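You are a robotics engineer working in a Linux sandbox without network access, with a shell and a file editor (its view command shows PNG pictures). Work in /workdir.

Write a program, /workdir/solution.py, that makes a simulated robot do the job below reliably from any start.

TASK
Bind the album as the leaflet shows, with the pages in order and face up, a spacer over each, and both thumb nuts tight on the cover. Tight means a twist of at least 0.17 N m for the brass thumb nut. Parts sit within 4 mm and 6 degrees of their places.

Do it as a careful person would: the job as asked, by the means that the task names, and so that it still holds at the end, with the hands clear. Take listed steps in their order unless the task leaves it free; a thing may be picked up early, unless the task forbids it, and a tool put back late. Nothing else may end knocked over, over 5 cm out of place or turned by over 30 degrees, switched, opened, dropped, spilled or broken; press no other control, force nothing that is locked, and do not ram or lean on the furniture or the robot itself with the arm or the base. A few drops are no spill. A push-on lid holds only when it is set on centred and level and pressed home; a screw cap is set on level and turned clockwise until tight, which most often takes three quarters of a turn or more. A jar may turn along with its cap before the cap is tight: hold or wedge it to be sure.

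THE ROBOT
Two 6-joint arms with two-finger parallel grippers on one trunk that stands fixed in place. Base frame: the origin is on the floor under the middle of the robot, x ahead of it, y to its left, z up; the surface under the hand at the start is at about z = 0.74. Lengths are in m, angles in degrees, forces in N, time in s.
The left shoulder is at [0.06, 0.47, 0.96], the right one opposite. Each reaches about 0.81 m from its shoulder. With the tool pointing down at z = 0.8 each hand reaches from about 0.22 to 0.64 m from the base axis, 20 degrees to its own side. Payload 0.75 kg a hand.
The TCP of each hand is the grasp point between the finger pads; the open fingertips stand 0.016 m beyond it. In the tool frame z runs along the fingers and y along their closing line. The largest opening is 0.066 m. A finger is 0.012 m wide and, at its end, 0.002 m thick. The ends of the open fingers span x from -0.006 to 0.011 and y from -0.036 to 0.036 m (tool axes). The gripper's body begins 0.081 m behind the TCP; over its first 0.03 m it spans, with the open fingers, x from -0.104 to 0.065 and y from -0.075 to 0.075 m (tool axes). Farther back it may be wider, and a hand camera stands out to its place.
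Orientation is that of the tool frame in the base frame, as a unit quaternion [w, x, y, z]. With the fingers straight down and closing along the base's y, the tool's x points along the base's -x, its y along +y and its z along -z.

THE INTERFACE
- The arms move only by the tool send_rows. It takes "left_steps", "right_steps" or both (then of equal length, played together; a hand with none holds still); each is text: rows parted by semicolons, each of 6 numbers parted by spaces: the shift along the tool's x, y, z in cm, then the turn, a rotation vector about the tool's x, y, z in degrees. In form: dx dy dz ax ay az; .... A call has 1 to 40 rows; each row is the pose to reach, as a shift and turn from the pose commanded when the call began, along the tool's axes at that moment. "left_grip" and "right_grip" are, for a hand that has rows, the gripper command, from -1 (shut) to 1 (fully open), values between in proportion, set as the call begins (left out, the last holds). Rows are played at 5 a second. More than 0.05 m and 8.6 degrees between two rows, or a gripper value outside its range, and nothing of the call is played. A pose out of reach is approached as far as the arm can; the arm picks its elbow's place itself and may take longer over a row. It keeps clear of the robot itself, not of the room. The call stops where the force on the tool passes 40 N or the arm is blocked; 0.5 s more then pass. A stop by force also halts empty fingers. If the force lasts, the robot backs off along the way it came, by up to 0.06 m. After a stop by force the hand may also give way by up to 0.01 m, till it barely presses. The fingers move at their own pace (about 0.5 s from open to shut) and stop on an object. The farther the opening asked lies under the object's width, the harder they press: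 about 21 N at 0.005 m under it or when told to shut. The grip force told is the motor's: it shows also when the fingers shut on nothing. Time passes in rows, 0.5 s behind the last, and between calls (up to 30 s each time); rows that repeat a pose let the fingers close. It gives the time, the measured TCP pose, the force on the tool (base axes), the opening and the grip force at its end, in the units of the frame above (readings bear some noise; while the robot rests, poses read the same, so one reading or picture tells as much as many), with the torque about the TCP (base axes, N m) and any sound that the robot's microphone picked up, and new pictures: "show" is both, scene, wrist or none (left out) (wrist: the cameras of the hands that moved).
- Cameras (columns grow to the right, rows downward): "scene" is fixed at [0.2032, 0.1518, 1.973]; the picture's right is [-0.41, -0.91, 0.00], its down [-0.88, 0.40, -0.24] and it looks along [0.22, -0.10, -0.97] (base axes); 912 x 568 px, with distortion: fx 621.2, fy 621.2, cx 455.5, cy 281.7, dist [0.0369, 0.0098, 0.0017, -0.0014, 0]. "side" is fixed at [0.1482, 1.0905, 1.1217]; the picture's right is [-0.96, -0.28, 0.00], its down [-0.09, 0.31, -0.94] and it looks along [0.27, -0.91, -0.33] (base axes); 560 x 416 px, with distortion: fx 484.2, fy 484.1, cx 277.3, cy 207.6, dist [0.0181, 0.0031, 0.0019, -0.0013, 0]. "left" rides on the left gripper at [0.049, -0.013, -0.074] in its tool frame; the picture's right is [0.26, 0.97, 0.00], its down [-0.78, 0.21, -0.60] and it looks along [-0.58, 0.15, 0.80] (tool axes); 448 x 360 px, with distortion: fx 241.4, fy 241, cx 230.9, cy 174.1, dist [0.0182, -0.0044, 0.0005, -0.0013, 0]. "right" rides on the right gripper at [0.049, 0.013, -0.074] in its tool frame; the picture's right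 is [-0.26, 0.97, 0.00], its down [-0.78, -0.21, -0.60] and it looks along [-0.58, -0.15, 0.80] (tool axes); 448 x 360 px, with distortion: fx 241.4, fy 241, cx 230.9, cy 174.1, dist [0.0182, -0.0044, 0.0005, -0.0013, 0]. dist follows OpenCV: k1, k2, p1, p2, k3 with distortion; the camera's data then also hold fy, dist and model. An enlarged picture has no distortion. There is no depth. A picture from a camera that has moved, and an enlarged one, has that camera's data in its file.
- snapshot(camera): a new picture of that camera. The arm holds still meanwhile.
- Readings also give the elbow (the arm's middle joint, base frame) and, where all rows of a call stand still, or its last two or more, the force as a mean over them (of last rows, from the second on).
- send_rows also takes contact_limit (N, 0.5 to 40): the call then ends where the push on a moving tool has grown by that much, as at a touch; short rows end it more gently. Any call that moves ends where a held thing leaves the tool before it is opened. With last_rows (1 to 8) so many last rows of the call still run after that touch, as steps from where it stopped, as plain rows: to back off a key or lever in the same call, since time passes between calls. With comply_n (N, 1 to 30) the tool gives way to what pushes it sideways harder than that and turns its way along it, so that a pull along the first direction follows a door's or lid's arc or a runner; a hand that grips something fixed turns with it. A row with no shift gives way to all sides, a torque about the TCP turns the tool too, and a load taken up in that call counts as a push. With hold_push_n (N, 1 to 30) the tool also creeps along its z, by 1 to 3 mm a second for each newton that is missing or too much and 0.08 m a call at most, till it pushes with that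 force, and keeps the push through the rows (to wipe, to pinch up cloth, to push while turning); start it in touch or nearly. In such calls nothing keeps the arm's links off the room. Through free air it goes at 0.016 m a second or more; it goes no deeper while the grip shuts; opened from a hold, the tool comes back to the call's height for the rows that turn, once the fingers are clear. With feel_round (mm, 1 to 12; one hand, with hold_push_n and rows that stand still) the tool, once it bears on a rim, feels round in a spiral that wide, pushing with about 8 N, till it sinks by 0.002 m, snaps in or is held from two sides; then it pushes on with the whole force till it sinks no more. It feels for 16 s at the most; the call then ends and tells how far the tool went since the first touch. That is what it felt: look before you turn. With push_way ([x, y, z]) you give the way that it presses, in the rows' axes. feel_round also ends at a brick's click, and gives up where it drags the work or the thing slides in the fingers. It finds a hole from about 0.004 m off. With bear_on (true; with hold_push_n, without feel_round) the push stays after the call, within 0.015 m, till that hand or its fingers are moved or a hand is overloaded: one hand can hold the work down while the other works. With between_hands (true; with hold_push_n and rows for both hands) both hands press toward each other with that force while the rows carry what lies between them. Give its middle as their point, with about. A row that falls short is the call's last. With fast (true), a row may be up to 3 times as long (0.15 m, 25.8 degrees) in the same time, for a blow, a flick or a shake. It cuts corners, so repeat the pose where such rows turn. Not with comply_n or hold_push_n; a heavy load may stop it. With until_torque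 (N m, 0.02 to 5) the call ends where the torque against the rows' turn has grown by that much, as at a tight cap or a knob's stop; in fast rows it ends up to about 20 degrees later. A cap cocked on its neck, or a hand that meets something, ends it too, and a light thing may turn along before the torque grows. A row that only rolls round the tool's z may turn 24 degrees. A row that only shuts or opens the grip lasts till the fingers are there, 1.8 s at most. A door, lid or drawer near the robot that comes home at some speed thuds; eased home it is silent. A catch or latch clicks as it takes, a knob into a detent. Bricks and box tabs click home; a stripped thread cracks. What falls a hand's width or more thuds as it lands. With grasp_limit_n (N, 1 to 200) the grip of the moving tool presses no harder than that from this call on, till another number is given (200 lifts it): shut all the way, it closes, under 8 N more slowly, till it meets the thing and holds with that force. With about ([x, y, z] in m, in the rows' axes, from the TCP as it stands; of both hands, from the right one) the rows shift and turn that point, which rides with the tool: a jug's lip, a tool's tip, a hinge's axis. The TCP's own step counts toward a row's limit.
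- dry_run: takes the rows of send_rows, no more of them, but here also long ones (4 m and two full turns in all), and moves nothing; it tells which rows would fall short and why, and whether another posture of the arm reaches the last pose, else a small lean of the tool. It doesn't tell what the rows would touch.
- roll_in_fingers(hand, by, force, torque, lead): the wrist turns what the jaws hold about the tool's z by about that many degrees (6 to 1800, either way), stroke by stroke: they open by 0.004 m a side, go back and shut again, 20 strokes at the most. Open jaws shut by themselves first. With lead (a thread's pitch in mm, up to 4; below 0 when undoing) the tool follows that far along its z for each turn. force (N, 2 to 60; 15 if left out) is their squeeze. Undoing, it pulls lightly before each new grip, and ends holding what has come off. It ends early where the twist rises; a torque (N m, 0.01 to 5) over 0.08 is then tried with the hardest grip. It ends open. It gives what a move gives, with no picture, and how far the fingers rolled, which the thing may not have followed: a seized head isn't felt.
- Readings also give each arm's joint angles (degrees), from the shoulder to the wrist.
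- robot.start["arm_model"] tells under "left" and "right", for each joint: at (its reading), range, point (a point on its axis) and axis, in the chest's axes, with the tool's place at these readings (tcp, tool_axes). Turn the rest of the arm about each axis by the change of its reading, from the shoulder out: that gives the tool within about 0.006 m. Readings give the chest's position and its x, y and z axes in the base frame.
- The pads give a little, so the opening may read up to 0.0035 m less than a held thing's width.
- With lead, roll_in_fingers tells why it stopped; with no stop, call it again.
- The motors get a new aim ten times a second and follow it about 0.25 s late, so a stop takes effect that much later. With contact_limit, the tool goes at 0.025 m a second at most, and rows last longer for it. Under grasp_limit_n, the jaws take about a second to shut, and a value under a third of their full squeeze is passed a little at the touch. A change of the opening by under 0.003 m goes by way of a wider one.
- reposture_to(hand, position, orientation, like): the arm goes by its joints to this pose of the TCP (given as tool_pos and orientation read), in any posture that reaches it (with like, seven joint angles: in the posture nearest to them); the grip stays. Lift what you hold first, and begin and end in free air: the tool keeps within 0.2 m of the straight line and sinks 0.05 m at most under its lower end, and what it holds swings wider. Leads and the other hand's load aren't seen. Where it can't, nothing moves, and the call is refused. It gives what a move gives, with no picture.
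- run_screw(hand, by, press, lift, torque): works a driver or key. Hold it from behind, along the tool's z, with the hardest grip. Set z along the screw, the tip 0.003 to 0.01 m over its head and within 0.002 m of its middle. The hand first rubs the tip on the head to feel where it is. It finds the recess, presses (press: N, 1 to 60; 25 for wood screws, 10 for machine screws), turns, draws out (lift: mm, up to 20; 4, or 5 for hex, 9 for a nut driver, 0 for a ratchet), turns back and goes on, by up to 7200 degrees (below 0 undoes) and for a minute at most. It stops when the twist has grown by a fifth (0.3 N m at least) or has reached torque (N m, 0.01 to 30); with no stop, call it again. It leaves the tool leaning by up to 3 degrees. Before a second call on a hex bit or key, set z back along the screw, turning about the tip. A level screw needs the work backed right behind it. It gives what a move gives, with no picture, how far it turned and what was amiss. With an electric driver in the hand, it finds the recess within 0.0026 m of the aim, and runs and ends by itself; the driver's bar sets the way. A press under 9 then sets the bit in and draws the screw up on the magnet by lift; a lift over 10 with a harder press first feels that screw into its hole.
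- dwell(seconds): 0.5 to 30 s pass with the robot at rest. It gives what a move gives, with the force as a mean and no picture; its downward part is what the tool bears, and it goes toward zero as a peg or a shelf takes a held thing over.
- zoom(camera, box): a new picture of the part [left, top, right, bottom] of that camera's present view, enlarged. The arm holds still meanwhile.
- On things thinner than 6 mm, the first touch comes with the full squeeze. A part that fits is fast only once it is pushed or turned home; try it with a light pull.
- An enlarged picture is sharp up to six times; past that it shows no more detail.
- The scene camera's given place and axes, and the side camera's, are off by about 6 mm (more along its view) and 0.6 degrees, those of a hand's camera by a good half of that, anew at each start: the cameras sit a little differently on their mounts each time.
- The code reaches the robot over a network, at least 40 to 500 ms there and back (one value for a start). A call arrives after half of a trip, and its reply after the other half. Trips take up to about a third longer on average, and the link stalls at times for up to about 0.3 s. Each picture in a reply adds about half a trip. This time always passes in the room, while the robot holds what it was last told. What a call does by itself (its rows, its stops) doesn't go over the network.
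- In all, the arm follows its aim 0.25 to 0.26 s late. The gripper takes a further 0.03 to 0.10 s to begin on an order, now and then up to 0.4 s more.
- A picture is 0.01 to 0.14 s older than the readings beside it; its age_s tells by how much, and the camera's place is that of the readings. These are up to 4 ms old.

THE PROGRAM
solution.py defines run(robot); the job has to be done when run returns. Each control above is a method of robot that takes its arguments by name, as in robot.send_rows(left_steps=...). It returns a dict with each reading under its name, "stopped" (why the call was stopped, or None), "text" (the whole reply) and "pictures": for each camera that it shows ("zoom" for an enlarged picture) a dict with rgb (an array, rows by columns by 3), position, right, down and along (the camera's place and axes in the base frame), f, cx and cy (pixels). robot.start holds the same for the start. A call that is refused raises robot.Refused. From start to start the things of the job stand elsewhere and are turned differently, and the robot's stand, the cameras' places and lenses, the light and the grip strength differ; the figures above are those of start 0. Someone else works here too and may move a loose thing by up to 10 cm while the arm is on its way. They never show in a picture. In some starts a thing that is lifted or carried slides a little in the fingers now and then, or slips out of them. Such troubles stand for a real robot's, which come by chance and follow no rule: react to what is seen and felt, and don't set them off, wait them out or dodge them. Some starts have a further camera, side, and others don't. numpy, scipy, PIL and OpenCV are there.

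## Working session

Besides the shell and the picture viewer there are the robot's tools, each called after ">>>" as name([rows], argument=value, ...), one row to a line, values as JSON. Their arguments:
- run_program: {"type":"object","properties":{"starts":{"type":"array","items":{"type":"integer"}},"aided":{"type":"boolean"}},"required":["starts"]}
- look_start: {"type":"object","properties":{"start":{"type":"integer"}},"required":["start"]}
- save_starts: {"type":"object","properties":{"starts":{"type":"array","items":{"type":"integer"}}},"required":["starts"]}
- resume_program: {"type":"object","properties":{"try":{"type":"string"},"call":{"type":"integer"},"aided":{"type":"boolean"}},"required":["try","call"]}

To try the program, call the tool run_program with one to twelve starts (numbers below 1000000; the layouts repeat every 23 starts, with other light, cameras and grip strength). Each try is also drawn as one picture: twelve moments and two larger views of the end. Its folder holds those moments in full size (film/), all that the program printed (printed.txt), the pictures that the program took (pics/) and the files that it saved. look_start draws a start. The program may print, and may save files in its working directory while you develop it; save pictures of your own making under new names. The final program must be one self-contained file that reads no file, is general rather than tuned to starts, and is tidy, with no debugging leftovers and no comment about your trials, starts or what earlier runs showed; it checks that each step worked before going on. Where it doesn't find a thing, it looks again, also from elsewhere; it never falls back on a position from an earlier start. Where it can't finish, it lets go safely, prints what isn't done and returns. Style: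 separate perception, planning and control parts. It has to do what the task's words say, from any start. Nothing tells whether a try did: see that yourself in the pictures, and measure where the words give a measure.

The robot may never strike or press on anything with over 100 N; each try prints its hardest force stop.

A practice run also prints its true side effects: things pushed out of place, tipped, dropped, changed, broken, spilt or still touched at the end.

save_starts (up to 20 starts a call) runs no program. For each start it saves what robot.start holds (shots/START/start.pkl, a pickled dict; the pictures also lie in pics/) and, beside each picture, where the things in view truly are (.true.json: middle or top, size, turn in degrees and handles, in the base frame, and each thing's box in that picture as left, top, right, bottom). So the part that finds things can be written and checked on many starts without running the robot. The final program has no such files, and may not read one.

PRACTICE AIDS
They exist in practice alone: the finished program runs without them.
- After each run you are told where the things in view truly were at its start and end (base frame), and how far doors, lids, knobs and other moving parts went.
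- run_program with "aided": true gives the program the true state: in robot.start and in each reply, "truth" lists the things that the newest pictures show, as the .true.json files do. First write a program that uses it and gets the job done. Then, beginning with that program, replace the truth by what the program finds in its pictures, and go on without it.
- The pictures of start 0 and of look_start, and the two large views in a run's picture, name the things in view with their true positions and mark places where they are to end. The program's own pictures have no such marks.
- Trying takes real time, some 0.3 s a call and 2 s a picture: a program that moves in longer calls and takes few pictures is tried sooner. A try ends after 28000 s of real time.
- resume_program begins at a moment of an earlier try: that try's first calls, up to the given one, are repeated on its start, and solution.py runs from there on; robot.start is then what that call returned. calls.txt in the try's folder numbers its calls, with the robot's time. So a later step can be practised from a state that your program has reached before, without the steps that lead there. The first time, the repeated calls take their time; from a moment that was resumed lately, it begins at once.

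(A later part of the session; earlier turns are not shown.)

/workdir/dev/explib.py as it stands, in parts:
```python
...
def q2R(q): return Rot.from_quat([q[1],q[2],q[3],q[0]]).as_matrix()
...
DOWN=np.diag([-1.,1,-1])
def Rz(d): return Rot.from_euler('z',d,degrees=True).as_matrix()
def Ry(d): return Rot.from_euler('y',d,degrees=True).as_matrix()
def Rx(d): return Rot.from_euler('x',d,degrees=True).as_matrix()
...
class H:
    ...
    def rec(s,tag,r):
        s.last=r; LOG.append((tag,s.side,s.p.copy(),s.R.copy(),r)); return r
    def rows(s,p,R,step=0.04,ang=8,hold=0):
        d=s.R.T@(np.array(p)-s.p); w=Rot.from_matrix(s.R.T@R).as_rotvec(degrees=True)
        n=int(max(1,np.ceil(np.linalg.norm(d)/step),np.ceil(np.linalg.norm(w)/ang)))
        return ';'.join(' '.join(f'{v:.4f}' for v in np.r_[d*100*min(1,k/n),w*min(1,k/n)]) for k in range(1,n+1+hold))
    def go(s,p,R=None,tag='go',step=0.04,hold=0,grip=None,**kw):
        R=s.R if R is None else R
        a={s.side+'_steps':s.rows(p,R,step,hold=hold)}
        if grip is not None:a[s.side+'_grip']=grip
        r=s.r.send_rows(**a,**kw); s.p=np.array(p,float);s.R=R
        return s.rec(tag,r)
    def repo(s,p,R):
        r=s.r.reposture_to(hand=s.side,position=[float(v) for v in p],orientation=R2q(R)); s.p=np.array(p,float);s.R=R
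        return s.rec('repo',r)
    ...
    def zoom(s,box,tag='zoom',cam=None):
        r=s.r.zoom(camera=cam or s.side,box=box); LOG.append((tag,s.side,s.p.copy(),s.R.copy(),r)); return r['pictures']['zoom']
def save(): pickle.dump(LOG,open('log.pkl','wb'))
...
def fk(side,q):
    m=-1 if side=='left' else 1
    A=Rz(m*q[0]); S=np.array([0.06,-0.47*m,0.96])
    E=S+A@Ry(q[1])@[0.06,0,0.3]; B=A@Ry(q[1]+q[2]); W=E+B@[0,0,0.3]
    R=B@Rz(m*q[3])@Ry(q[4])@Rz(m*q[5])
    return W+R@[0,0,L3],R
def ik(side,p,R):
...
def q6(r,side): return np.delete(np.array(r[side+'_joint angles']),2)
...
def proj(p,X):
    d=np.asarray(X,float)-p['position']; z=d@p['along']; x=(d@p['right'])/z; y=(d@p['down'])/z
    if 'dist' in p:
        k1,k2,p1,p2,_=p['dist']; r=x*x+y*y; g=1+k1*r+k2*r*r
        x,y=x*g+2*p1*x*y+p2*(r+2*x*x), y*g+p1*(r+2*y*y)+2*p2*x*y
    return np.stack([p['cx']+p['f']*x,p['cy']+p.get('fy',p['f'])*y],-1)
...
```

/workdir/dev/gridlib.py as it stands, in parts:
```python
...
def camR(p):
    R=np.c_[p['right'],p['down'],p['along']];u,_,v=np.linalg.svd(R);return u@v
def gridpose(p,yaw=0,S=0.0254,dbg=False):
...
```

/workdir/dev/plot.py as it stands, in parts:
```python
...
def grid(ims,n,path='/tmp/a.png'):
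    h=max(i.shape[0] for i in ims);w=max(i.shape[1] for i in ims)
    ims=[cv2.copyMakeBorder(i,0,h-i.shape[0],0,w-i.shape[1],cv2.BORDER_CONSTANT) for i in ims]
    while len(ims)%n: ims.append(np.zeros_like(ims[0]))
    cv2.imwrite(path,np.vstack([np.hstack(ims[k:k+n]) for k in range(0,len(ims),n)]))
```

View /tmp/a.png

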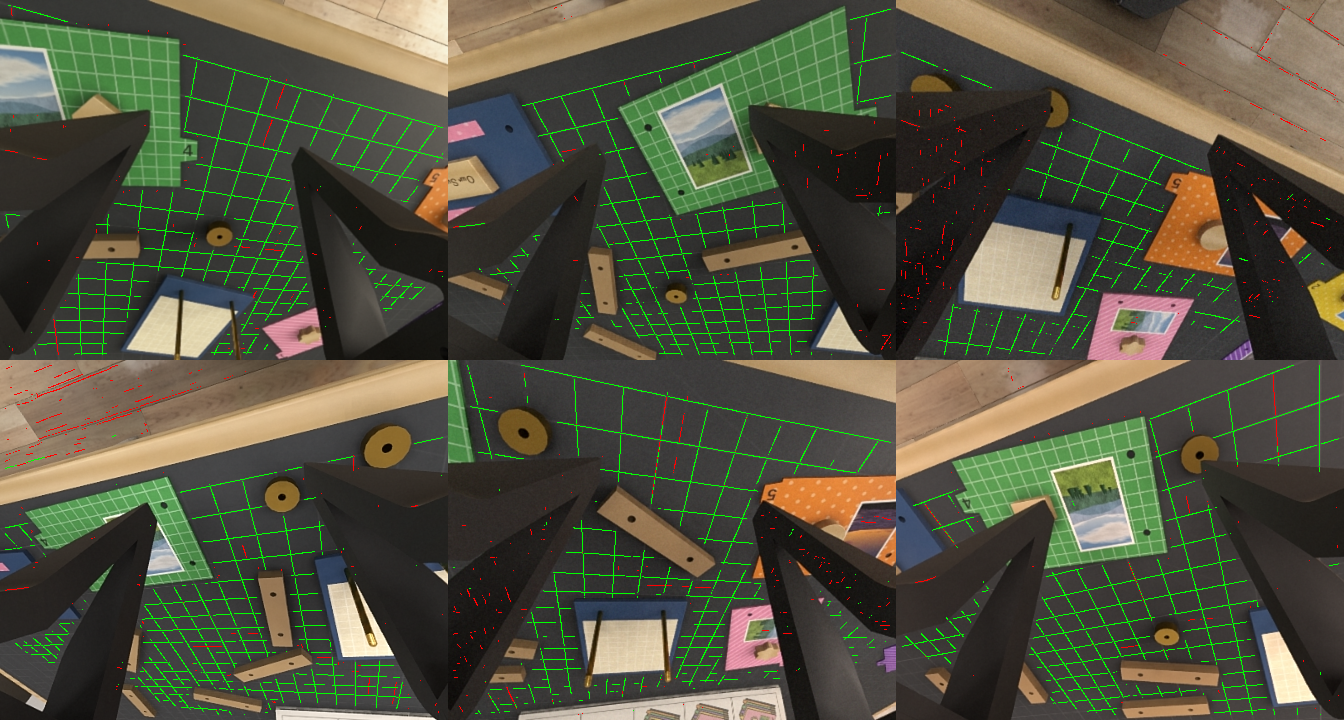

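```bash
cd /workdir; cat > dev/e8.py <<'E'
def run(robot):
    A=H(robot,'left');B=H(robot,'right')
    B.repo([0.30,-0.40,0.98],DOWN)
    side='left';p=[0.36,0.08,0.87]
    A.repo(p,DOWN);robot.dwell(seconds=10)
    for k in range(14): A.go(p,Rz(1*(k%2))@DOWN,tag='y1',show='wrist')
    for name,d,n in (('fast',0.002,1),('slow',0.002,20),('vslow',0.001,40)):
        A.go([0.36,0.08,0.90],DOWN);A.go([0.36,0.08,0.88],DOWN)
        for k in range(14): A.go(A.p-[0,0,d],step=d/n*1.0001,tag=name,show='wrist')
    A.go([0.40,0.03,0.88],DOWN)
    for th in robot.start['truth']:
        if 'back' in th['name']: b=th
    post=np.array(b['centre'])+Rz(b['yaw'])@[-0.062,0.032,0.036]
    R=Rz(0)@Ry(-20)@DOWN
    A.go(post+[-0.03,0,0.04],R,show='wrist'); pic=A.last['pictures']['left'];c=proj(pic,post)
    A.zoom([int(c[0]-75),int(c[1]-60),int(c[0]+75),int(c[1]+60)])
    save()
E
cat dev/explib.py dev/e8.py > solution.py
```

```text
(no output)
```

>>> run_program(starts=[7], aided=true)

```text
start 7: the program ran to its end; ended at 229 s after 68 calls; force stops 0; side effects: none; picture: runs/011_start7/film.png
truly, at the start (base frame, m): album back middle [0.455, 0.028, 0.777], turned -8.0 degrees; orange album page middle [0.319, 0.225, 0.745], turned -79.0 degrees; album spacer middle [0.473, -0.184, 0.744], turned -94.0 degrees; green album page middle [0.328, -0.226, 0.745], turned -103.0 degrees; album spacer middle [0.482, -0.091, 0.744], turned -118.0 degrees; purple album page middle [0.522, 0.453, 0.745], turned -172.0 degrees; album spacer middle [0.591, -0.254, 0.744], turned -67.0 degrees; yellow album page middle [0.31, 0.434, 0.745], turned -108.0 degrees; album spacer middle [0.522, -0.341, 0.744], turned -97.0 degrees; pink album page middle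 [0.532, 0.196, 0.745], turned -170.0 degrees; album spacer middle [0.499, -0.447, 0.744], turned 156.0 degrees; album cover middle [0.316, -0.415, 0.747], turned -168.0 degrees; brass thumb nut middle [0.318, -0.039, 0.746], turned -70.0 degrees; brass thumb nut middle [0.28, 0.016, 0.746], turned -35.0 degrees
truly, at the end (base frame, m): album back middle [0.455, 0.028, 0.777], turned -8.0 degrees; orange album page middle [0.319, 0.225, 0.745], turned -79.0 degrees; album spacer middle [0.473, -0.184, 0.744], turned -94.0 degrees; green album page middle [0.328, -0.226, 0.745], turned -103.0 degrees; album spacer middle [0.482, -0.091, 0.744], turned -118.0 degrees; purple album page middle [0.522, 0.453, 0.745], turned -172.0 degrees; album spacer middle [0.591, -0.254, 0.744], turned -67.0 degrees; yellow album page middle [0.31, 0.434, 0.745], turned -108.0 degrees; album spacer middle [0.522, -0.341, 0.744], turned -97.0 degrees; pink album page middle [0.532, 0.196, 0.745], turned -170.0 degrees; album spacer middle [0.499, -0.447, 0.744], turned 156.0 degrees; album cover middle [0.316, -0.415, 0.747], turned -168.0 degrees; brass thumb nut middle [0.318, -0.039, 0.746], turned -70.0 degrees; brass thumb nut middle [0.28, 0.016, 0.746], turned -35.0 degrees; album leaflet middle [0.775, -0.044, 0.873], turned -94.0 degrees
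```

```bash
cd /workdir; cat > /tmp/t.py <<'E'
import sys; sys.path.insert(0,'/workdir/dev')
from gridlib import *; from plot import *
import glob
np.set_printoptions(precision=2,suppress=True,linewidth=200)
log=pickle.load(open(sorted(glob.glob('/workdir/runs/*/log.pkl'))[-1],'rb'))
last=None
for tag,side,pp,RR,r in log:
    if side in r.get('pictures',{}) and tag!='go':
        p=r['pictures'][side]; R,c,i=gridpose(p)
        Rr=q2R(r['left_orientation']);pr=np.array(r['left_tool_pos'])
        dR=R@camR(p).T; pt=c+dR@(pr-p['position'])
        if last!=tag: p0,r0=pt,pr; last=tag
        print(tag,'true',(pt-p0)*1000,'read',(pr-r0)*1000,'dR',Rot.from_matrix(dR).as_rotvec(degrees=True),'q-c',q6(r,side)-ik(side,pp,RR))
grid([log[-2][4]['pictures']['left']['rgb'][...,::-1],cv2.resize(log[-1][4]['pictures']['zoom']['rgb'][...,::-1],None,fx=1.5,fy=1.5)],2)
E
python3 /tmp/t.py
```

```text
y1 true [0. 0. 0.] read [0. 0. 0.] dR [-2.11  0.38 -0.13] q-c [-0.13  0.63  0.71  0.   -0.14 -0.53]
y1 true [ 0.2   0.11 -0.2 ] read [ 0.1  0.1 -0.1] dR [-2.13  0.33 -0.15] q-c [-0.13  0.63  0.71  0.   -0.04 -0.53]
y1 true [-0.77  0.82  0.07] read [-0.6  0.5  0.1] dR [-2.09  0.35 -0.12] q-c [-0.13  0.63  0.71  0.1   0.16  0.47]
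y1 true [-0.27  0.66 -0.01] read [-0.4  0.6  0.1] dR [-2.12  0.37 -0.23] q-c [-0.13  0.63  0.71  0.    0.16 -0.23]
y1 true [-0.26  0.75  0.02] read [-0.2  0.6  0.1] dR [-2.12  0.39 -0.08] q-c [-0.13  0.73  0.61 -0.1   0.16  0.37]
y1 true [-0.22  0.68 -0.01] read [-0.1  0.5  0.2] dR [-2.09  0.39 -0.15] q-c [-0.13  0.73  0.61 -0.1   0.16 -0.13]
y1 true [-0.15  0.61 -0.3 ] read [-0.2  0.5 -0.1] dR [-2.11  0.37 -0.13] q-c [-0.13  0.73  0.61 -0.2   0.16  0.37]
y1 true [-0.05  0.68 -0.41] read [-0.1  0.5 -0.1] dR [-2.09  0.38 -0.14] q-c [-0.13  0.73  0.61 -0.2   0.16 -0.03]
y1 true [-0.56 -1.22  0.23] read [-0.5 -1.4  0.1] dR [-2.09  0.38 -0.12] q-c [-0.13  0.73  0.61  0.2  -0.14  0.07]
y1 true [-0.62 -1.12 -0.1 ] read [-0.6 -1.1  0. ] dR [-2.12  0.38 -0.26] q-c [-0.13  0.73  0.61  0.2  -0.04 -0.73]
y1 true [-0.12 -1.   -0.11] read [-0.1 -1.1  0. ] dR [-2.11  0.36 -0.12] q-c [-0.13  0.73  0.61  0.   -0.14  0.37]
y1 true [-1.04 -0.76  0.11] read [-0.5 -1.   0. ] dR [-2.05  0.49 -0.25] q-c [-0.13  0.73  0.51  0.1  -0.04 -0.43]
y1 true [-0.87 -0.98 -0.15] read [-0.7 -1.1  0. ] dR [-2.14  0.36 -0.13] q-c [-0.13  0.73  0.51  0.2  -0.04  0.17]
y1 true [-0.7  -1.25 -0.25] read [-0.7 -1.2 -0.1] dR [-2.2   0.33 -0.14] q-c [-0.13  0.73  0.51  0.2  -0.04 -0.83]
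fast true [0. 0. 0.] read [0. 0. 0.] dR [-2.13  0.4  -0.2 ] q-c [-0.13  0.51  0.13  0.1   0.17  0.37]
fast true [ 0.45 -0.45 -1.09] read [ 0.5 -0.6 -1. ] dR [-2.11  0.38 -0.18] q-c [-0.13  0.46 -0.03  0.1   0.17  0.37]
fast true [ 0.5  -0.89 -2.94] read [ 0.5 -0.9 -2.9] dR [-2.12  0.4  -0.17] q-c [-0.03  0.42 -0.09  0.1   0.07  0.27]
fast true [ 0.53 -0.46 -5.03] read [ 0.3 -0.5 -5.1] dR [-2.13  0.37 -0.16] q-c [-0.03  0.38  0.06  0.1  -0.03  0.27]
fast true [ 0.26 -0.6  -8.05] read [ 0.3 -0.7 -8.1] dR [-2.14  0.35 -0.16] q-c [-0.03  0.63  0.01  0.1   0.06  0.27]
fast true [ -0.06   0.22 -10.59] read [ -0.3   0.1 -10.7] dR [-2.12  0.36 -0.15] q-c [-0.03  0.48  0.26  0.1  -0.04  0.27]
fast true [  0.03  -0.18 -11.66] read [ -0.1  -0.3 -11.7] dR [-2.1   0.36 -0.13] q-c [-0.03  0.43  0.22  0.1  -0.04  0.27]
fast true [ -0.01  -0.1  -13.86] read [ -0.1  -0.4 -13.9] dR [-2.11  0.35 -0.14] q-c [-0.03  0.37  0.18  0.1  -0.05  0.27]
fast true [  0.35  -0.52 -16.1 ] read [  0.3  -0.8 -16.2] dR [-2.08  0.37 -0.11] q-c [-0.03  0.52  0.14  0.1  -0.16  0.27]
fast true [  0.39  -0.46 -18.38] read [  0.3  -0.9 -18.3] dR [-2.09  0.35 -0.08] q-c [-0.03  0.56  0.1   0.1  -0.16  0.27]
fast true [  0.07  -0.35 -20.05] read [ -0.2  -0.6 -19.9] dR [-2.07  0.34 -0.1 ] q-c [-0.03  0.4   0.27  0.1  -0.17  0.27]
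fast true [ -0.18  -0.33 -22.68] read [ -0.3  -0.5 -22.9] dR [-2.1   0.33 -0.09] q-c [-0.03  0.54  0.14  0.1  -0.08  0.27]
fast true [  0.29  -0.37 -24.06] read [  0.2  -0.9 -23.9] dR [-2.09  0.35 -0.08] q-c [-0.03  0.48  0.01  0.1   0.01  0.27]
fast true [  0.41  -0.59 -25.85] read [  0.2  -0.9 -25.8] dR [-2.07  0.34 -0.08] q-c [-0.03  0.52 -0.01  0.1  -0.01  0.27]
slow true [0. 0. 0.] read [0. 0. 0.] dR [-2.1   0.41 -0.19] q-c [-0.03  0.71  0.23  0.1  -0.03  0.27]
slow true [-0.18 -0.51 -0.77] read [ 0.1 -0.5 -0.7] dR [-2.12  0.37 -0.18] q-c [-0.03  0.56  0.17  0.1   0.07  0.27]
slow true [ 0.66 -0.76 -2.47] read [ 0.7 -0.9 -2.3] dR [-2.11  0.37 -0.16] q-c [-0.03  0.62  0.11  0.1  -0.03  0.27]
slow true [ 0.01 -0.38 -4.62] read [ 0.3 -0.6 -4.6] dR [-2.13  0.37 -0.16] q-c [-0.03  0.58  0.16  0.1  -0.03  0.27]
slow true [ 0.82 -0.9  -6.32] read [ 0.8 -0.9 -6.3] dR [-2.13  0.37 -0.15] q-c [-0.03  0.53  0.11  0.1  -0.14  0.17]
slow true [ 0.46 -0.58 -8.83] read [ 0.5 -0.8 -8.9] dR [-2.1   0.36 -0.14] q-c [-0.03  0.58  0.26  0.1  -0.24  0.17]
slow true [  0.11  -0.08 -11.09] read [  0.   -0.3 -11.1] dR [-2.09  0.37 -0.12] q-c [-0.03  0.63  0.22  0.   -0.04  0.17]
slow true [  0.2   -0.35 -13.55] read [  0.2  -0.6 -13.5] dR [-2.11  0.36 -0.13] q-c [-0.03  0.67  0.18  0.   -0.05  0.17]
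slow true [  0.33  -0.73 -14.12] read [  0.5  -0.9 -14. ] dR [-2.11  0.36 -0.12] q-c [-0.03  0.62  0.14  0.   -0.06  0.17]
slow true [  0.42  -0.72 -16.67] read [  0.5  -1.  -16.4] dR [-2.1   0.33 -0.1 ] q-c [-0.03  0.56  0.2   0.   -0.16  0.17]
slow true [  0.2   -0.53 -18.19] read [  0.1  -0.8 -18.1] dR [-2.1   0.35 -0.1 ] q-c [-0.03  0.5   0.17  0.    0.03  0.17]
slow true [  0.37  -0.42 -19.79] read [  0.3  -0.8 -19.8] dR [-2.12  0.32 -0.1 ] q-c [-0.03  0.54  0.14  0.    0.02  0.17]
slow true [  0.42  -0.74 -22.45] read [  0.4  -1.2 -22.6] dR [-2.09  0.33 -0.08] q-c [-0.03  0.68  0.11  0.   -0.09  0.17]
slow true [  0.4   -0.69 -24.67] read [  0.4  -1.  -24.5] dR [-2.09  0.34 -0.06] q-c [-0.03  0.62  0.09  0.   -0.01  0.17]
vslow true [0. 0. 0.] read [0. 0. 0.] dR [-2.13  0.41 -0.19] q-c [-0.03  0.58  0.31  0.    0.01  0.17]
vslow true [-0.28  0.52 -1.27] read [-0.2  0.1 -1.2] dR [-2.14  0.38 -0.2 ] q-c [-0.03  0.61  0.23  0.    0.07  0.07]
vslow true [ 0.01  0.08 -2.35] read [ 0.   0.  -2.3] dR [-2.12  0.39 -0.17] q-c [-0.03  0.64  0.25  0.    0.02  0.07]
vslow true [-0.06  0.16 -3.57] read [ 0.  -0.1 -3.7] dR [-2.13  0.4  -0.17] q-c [-0.03  0.66  0.27  0.   -0.13  0.07]
vslow true [-0.47  0.62 -4.62] read [-0.4  0.4 -4.7] dR [-2.12  0.39 -0.16] q-c [-0.03  0.69  0.29  0.    0.02  0.07]
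vslow true [-0.25  1.02 -6.12] read [-0.3  0.6 -6.2] dR [-2.11  0.4  -0.18] q-c [-0.03  0.62  0.31  0.   -0.03  0.07]
vslow true [-0.66  0.83 -7.23] read [-0.6  0.5 -7.3] dR [-2.12  0.38 -0.16] q-c [-0.03  0.65  0.34  0.    0.02  0.07]
vslow true [-0.67  0.34 -8.32] read [-0.6  0.2 -8.4] dR [-2.11  0.39 -0.14] q-c [-0.03  0.68  0.36  0.   -0.13  0.07]
vslow true [-0.56  0.83 -9.49] read [-0.3  0.4 -9.5] dR [-2.11  0.36 -0.17] q-c [-0.03  0.7   0.38  0.   -0.19  0.07]
vslow true [ -0.51   0.98 -10.54] read [ -0.6   0.6 -10.6] dR [-2.11  0.38 -0.14] q-c [-0.03  0.63  0.41  0.   -0.14  0.07]
vslow true [ -0.89   0.7  -11.3 ] read [ -0.7   0.4 -11.3] dR [-2.13  0.38 -0.14] q-c [-0.03  0.65  0.44  0.   -0.09  0.07]
vslow true [ -0.53   1.04 -12.37] read [ -0.6   0.6 -12.2] dR [-2.11  0.38 -0.12] q-c [-0.03  0.68  0.36  0.   -0.04  0.07]
vslow true [ -0.72   0.81 -13.21] read [ -0.7   0.4 -13.2] dR [-2.1   0.39 -0.12] q-c [-0.03  0.7   0.29  0.   -0.09  0.07]
vslow true [ -0.75   0.99 -14.67] read [ -0.7   0.6 -14.6] dR [-2.08  0.38 -0.11] q-c [-0.03  0.73  0.32  0.   -0.04  0.07]
```

View /tmp/a.png

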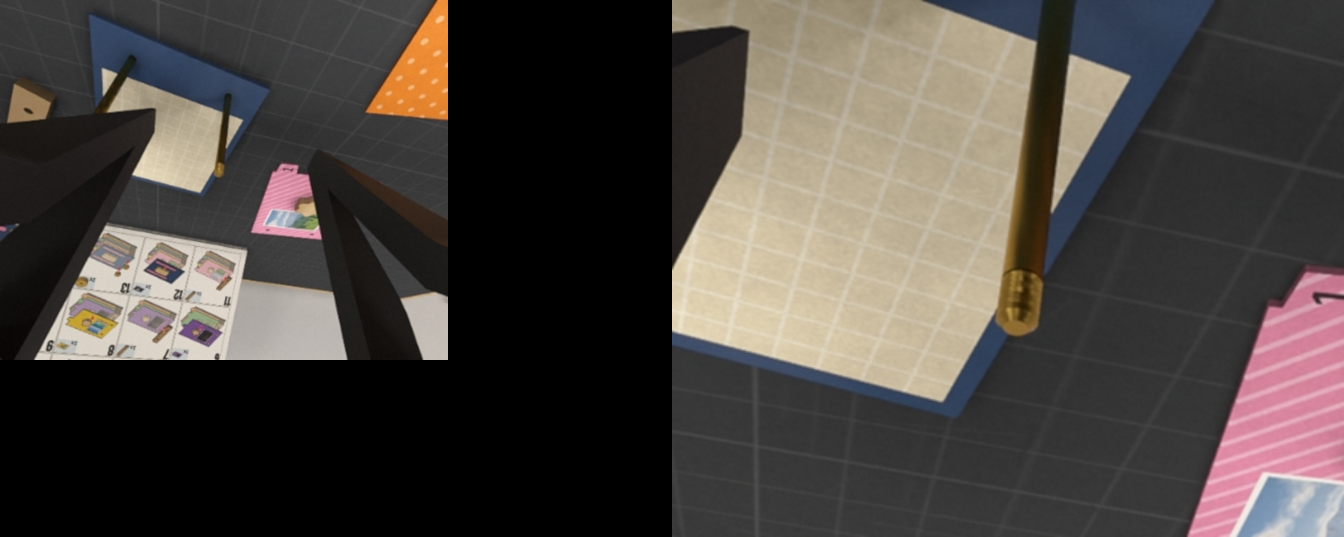

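```bash
cd /workdir; cat > dev/e9.py <<'E'
def run(robot):
    rng=np.random.default_rng(int(robot.start['left_tool_pos'][0]*1e4))
    hands={'left':H(robot,'left'),'right':H(robot,'right')}
    for side,m in (('left',1),('right',-1)): hands[side].repo([0.22,0.62*m,1.0],DOWN)
    for side,m in (('left',1),('right',-1)):
        A=hands[side]
        def goq(q,tag,**kw):
            qa=ik(side,A.p,A.R); n=int(max(1,np.ceil(abs(q-qa).max()/3.5),np.ceil(abs(q-qa)[1:3].sum()/4.5),np.ceil(abs(q-qa).sum()/8))); rows=[]
            n=min(n,40)
            for k in range(1,n+1):
                p,R=fk(side,qa+(q-qa)*k/n); rows.append(' '.join(f'{v:.4f}' for v in np.r_[A.R.T@(p-A.p)*100,Rot.from_matrix(A.R.T@R).as_rotvec(degrees=True)]))
            r=robot.send_rows(**{side+'_steps':';'.join(rows)},**kw);A.p,A.R=p,R;A.rec(tag,r)
        n=0
        while n<9:
            p=np.array([rng.uniform(0.3,0.56),m*rng.uniform(-0.03,0.55),rng.uniform(0.87,0.9)])
            az=np.degrees(np.arctan2(p[1]-0.47*m,p[0]-0.06)); R=Rz(az)@Ry(-rng.uniform(0,30)*(n%2))@Rx(rng.uniform(-12,12)*(n%2))@Rz(rng.uniform(-60,60))@DOWN
            q=ik(side,p,R)
            if np.linalg.norm(fk(side,q)[0]-p)>1e-4 or q[2]<30: continue
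            n+=1
            A.repo(p,R)
            for k in range(4):
                s=rng.choice([-1,1],6); q=ik(side,p,R)+s*1.3
                goq(q-s*3,'pre'); goq(q,'step',show='wrist' if k==0 else 'none')
        A.repo([0.40,0.47*m,1.15],Ry(-80)@DOWN)
        for g in (1,0.3,-0.3,-1): A.go(A.p,grip=g,hold=3,tag='finger',show='wrist'); A.zoom([110,70,340,254],tag='fzoom')
        A.go(A.p,grip=1)
        A.repo([0.22,0.62*m,1.0],DOWN)
    save()
E
cat dev/explib.py dev/e9.py > solution.py
```

```text
(no output)
```

>>> run_program(starts=[0,5,9,12])

```text
start 0: the program ran to its end; ended at 238 s after 186 calls; force stops 0; side effects: none; picture: runs/012_start0/film.png
truly, at the start (base frame, m): album back middle [0.606, 0.064, 0.777], turned -14.0 degrees; orange album page middle [0.383, 0.334, 0.745], turned -85.0 degrees; album spacer middle [0.483, -0.057, 0.744], turned -172.0 degrees; green album page middle [0.362, -0.054, 0.745], turned 100.0 degrees; album spacer middle [0.647, -0.265, 0.744], turned 130.0 degrees; purple album page middle [0.585, 0.5, 0.745], turned 74.0 degrees; album spacer middle [0.614, -0.433, 0.744], turned 30.0 degrees; yellow album page middle [0.368, 0.534, 0.745], turned -68.0 degrees; album spacer middle [0.512, -0.235, 0.744], turned 72.0 degrees; pink album page middle [0.609, 0.259, 0.745], turned -48.0 degrees; album spacer middle [0.475, -0.414, 0.744], turned -43.0 degrees; album cover middle [0.35, -0.297, 0.747], turned -90.0 degrees; brass thumb nut middle [0.446, 0.068, 0.746], turned -165.0 degrees; brass thumb nut middle [0.535, -0.153, 0.746], turned -19.0 degrees
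truly, at the end (base frame, m): album back middle [0.606, 0.064, 0.777], turned -14.0 degrees; orange album page middle [0.383, 0.334, 0.745], turned -85.0 degrees; album spacer middle [0.483, -0.057, 0.744], turned -172.0 degrees; green album page middle [0.362, -0.054, 0.745], turned 100.0 degrees; album spacer middle [0.647, -0.265, 0.744], turned 130.0 degrees; purple album page middle [0.585, 0.5, 0.745], turned 74.0 degrees; album spacer middle [0.614, -0.433, 0.744], turned 30.0 degrees; yellow album page middle [0.368, 0.534, 0.745], turned -68.0 degrees; album spacer middle [0.512, -0.235, 0.744], turned 72.0 degrees; pink album page middle [0.609, 0.259, 0.745], turned -48.0 degrees; album spacer middle [0.475, -0.414, 0.744], turned -43.0 degrees; album cover middle [0.35, -0.297, 0.747], turned -90.0 degrees; brass thumb nut middle [0.446, 0.068, 0.746], turned -165.0 degrees; brass thumb nut middle [0.535, -0.153, 0.746], turned -19.0 degrees

start 5: the program ran to its end; ended at 272 s after 186 calls; force stops 0; side effects: none; picture: runs/012_start5/film.png
truly, at the start (base frame, m): album back middle [0.509, 0.0, 0.777], turned 5.0 degrees; orange album page middle [0.406, 0.174, 0.745], turned -84.0 degrees; album spacer middle [0.607, -0.131, 0.744], turned 27.0 degrees; green album page middle [0.396, -0.242, 0.745], turned -89.0 degrees; album spacer middle [0.502, -0.105, 0.744], turned 87.0 degrees; purple album page middle [0.622, 0.405, 0.745], turned 88.0 degrees; album spacer middle [0.569, -0.323, 0.744], turned -121.0 degrees; yellow album page middle [0.434, 0.399, 0.745], turned -103.0 degrees; album spacer middle [0.709, -0.219, 0.744], turned -19.0 degrees; pink album page middle [0.6, 0.162, 0.745], turned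 13.0 degrees; album spacer middle [0.734, -0.398, 0.744], turned 87.0 degrees; album cover middle [0.433, -0.434, 0.747], turned -95.0 degrees; brass thumb nut middle [0.35, -0.016, 0.746], turned 1.0 degrees; brass thumb nut middle [0.369, -0.079, 0.746], turned -23.0 degrees
truly, at the end (base frame, m): album back middle [0.509, 0.0, 0.777], turned 5.0 degrees; orange album page middle [0.406, 0.174, 0.745], turned -84.0 degrees; album spacer middle [0.607, -0.131, 0.744], turned 27.0 degrees; green album page middle [0.396, -0.242, 0.745], turned -89.0 degrees; album spacer middle [0.502, -0.105, 0.744], turned 87.0 degrees; purple album page middle [0.622, 0.405, 0.745], turned 88.0 degrees; album spacer middle [0.569, -0.323, 0.744], turned -121.0 degrees; yellow album page middle [0.434, 0.399, 0.745], turned -103.0 degrees; album spacer middle [0.709, -0.219, 0.744], turned -19.0 degrees; pink album page middle [0.6, 0.162, 0.745], turned 13.0 degrees; album spacer middle [0.734, -0.398, 0.744], turned 87.0 degrees; album cover middle [0.433, -0.434, 0.747], turned -95.0 degrees; brass thumb nut middle [0.35, -0.016, 0.746], turned 1.0 degrees; brass thumb nut middle [0.369, -0.079, 0.746], turned -23.0 degrees

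start 9: the program ran to its end; ended at 236 s after 186 calls; force stops 0; side effects: none; picture: runs/012_start9/film.png
truly, at the start (base frame, m): album back middle [0.535, 0.029, 0.777], turned 7.0 degrees; orange album page middle [0.399, 0.228, 0.745], turned -89.0 degrees; album spacer middle [0.683, -0.123, 0.744], turned 139.0 degrees; green album page middle [0.406, -0.178, 0.745], turned -179.0 degrees; album spacer middle [0.631, -0.476, 0.744], turned 133.0 degrees; purple album page middle [0.602, 0.459, 0.745], turned -134.0 degrees; album spacer middle [0.685, -0.205, 0.744], turned -92.0 degrees; yellow album page middle [0.417, 0.422, 0.745], turned -102.0 degrees; album spacer middle [0.604, -0.273, 0.744], turned -111.0 degrees; pink album page middle [0.609, 0.244, 0.745], turned -115.0 degrees; album spacer middle [0.743, -0.384, 0.744], turned -110.0 degrees; album cover middle [0.403, -0.358, 0.747], turned -91.0 degrees; brass thumb nut middle [0.359, -0.049, 0.746], turned 4.0 degrees; brass thumb nut middle [0.38, 0.018, 0.746], turned 130.0 degrees
truly, at the end (base frame, m): album back middle [0.535, 0.029, 0.777], turned 7.0 degrees; orange album page middle [0.399, 0.228, 0.745], turned -89.0 degrees; album spacer middle [0.683, -0.123, 0.744], turned 139.0 degrees; green album page middle [0.406, -0.178, 0.745], turned -179.0 degrees; album spacer middle [0.631, -0.476, 0.744], turned 133.0 degrees; purple album page middle [0.602, 0.459, 0.745], turned -134.0 degrees; album spacer middle [0.685, -0.205, 0.744], turned -92.0 degrees; yellow album page middle [0.417, 0.422, 0.745], turned -102.0 degrees; album spacer middle [0.604, -0.273, 0.744], turned -111.0 degrees; pink album page middle [0.609, 0.244, 0.745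], turned -115.0 degrees; album spacer middle [0.743, -0.384, 0.744], turned -110.0 degrees; album cover middle [0.403, -0.358, 0.747], turned -91.0 degrees; brass thumb nut middle [0.359, -0.049, 0.746], turned 4.0 degrees; brass thumb nut middle [0.38, 0.018, 0.746], turned 130.0 degrees

start 12: the program ran to its end; ended at 274 s after 186 calls; force stops 0; side effects: none; picture: runs/012_start12/film.png
truly, at the start (base frame, m): album back middle [0.492, -0.018, 0.777], turned -91.0 degrees; orange album page middle [0.36, 0.201, 0.745], turned -2.0 degrees; album spacer middle [0.349, 0.041, 0.744], turned -97.0 degrees; green album page middle [0.369, -0.262, 0.745], turned -105.0 degrees; album spacer middle [0.612, -0.262, 0.744], turned -108.0 degrees; purple album page middle [0.613, 0.383, 0.745], turned -133.0 degrees; album spacer middle [0.618, -0.407, 0.744], turned -118.0 degrees; yellow album page middle [0.375, 0.384, 0.745], turned -90.0 degrees; album spacer middle [0.519, -0.19, 0.744], turned 93.0 degrees; pink album page middle [0.535, 0.173, 0.745], turned -96.0 degrees; album spacer middle [0.513, -0.544, 0.744], turned 174.0 degrees; album cover middle [0.37, -0.541, 0.747], turned -107.0 degrees; brass thumb nut middle [0.39, -0.045, 0.746], turned -147.0 degrees; brass thumb nut middle [0.311, 0.096, 0.746], turned -170.0 degrees
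truly, at the end (base frame, m): album back middle [0.492, -0.018, 0.777], turned -91.0 degrees; orange album page middle [0.36, 0.201, 0.745], turned -2.0 degrees; album spacer middle [0.349, 0.041, 0.744], turned -97.0 degrees; green album page middle [0.369, -0.262, 0.745], turned -105.0 degrees; album spacer middle [0.612, -0.262, 0.744], turned -108.0 degrees; purple album page middle [0.613, 0.383, 0.745], turned -133.0 degrees; album spacer middle [0.618, -0.407, 0.744], turned -118.0 degrees; yellow album page middle [0.375, 0.384, 0.745], turned -90.0 degrees; album spacer middle [0.519, -0.19, 0.744], turned 93.0 degrees; pink album page middle [0.535, 0.173, 0.745], turned -96.0 degrees; album spacer middle [0.513, -0.544, 0.744], turned 174.0 degrees; album cover middle [0.37, -0.541, 0.747], turned -107.0 degrees; brass thumb nut middle [0.39, -0.045, 0.746], turned -147.0 degrees; brass thumb nut middle [0.311, 0.096, 0.746], turned -170.0 degrees
```

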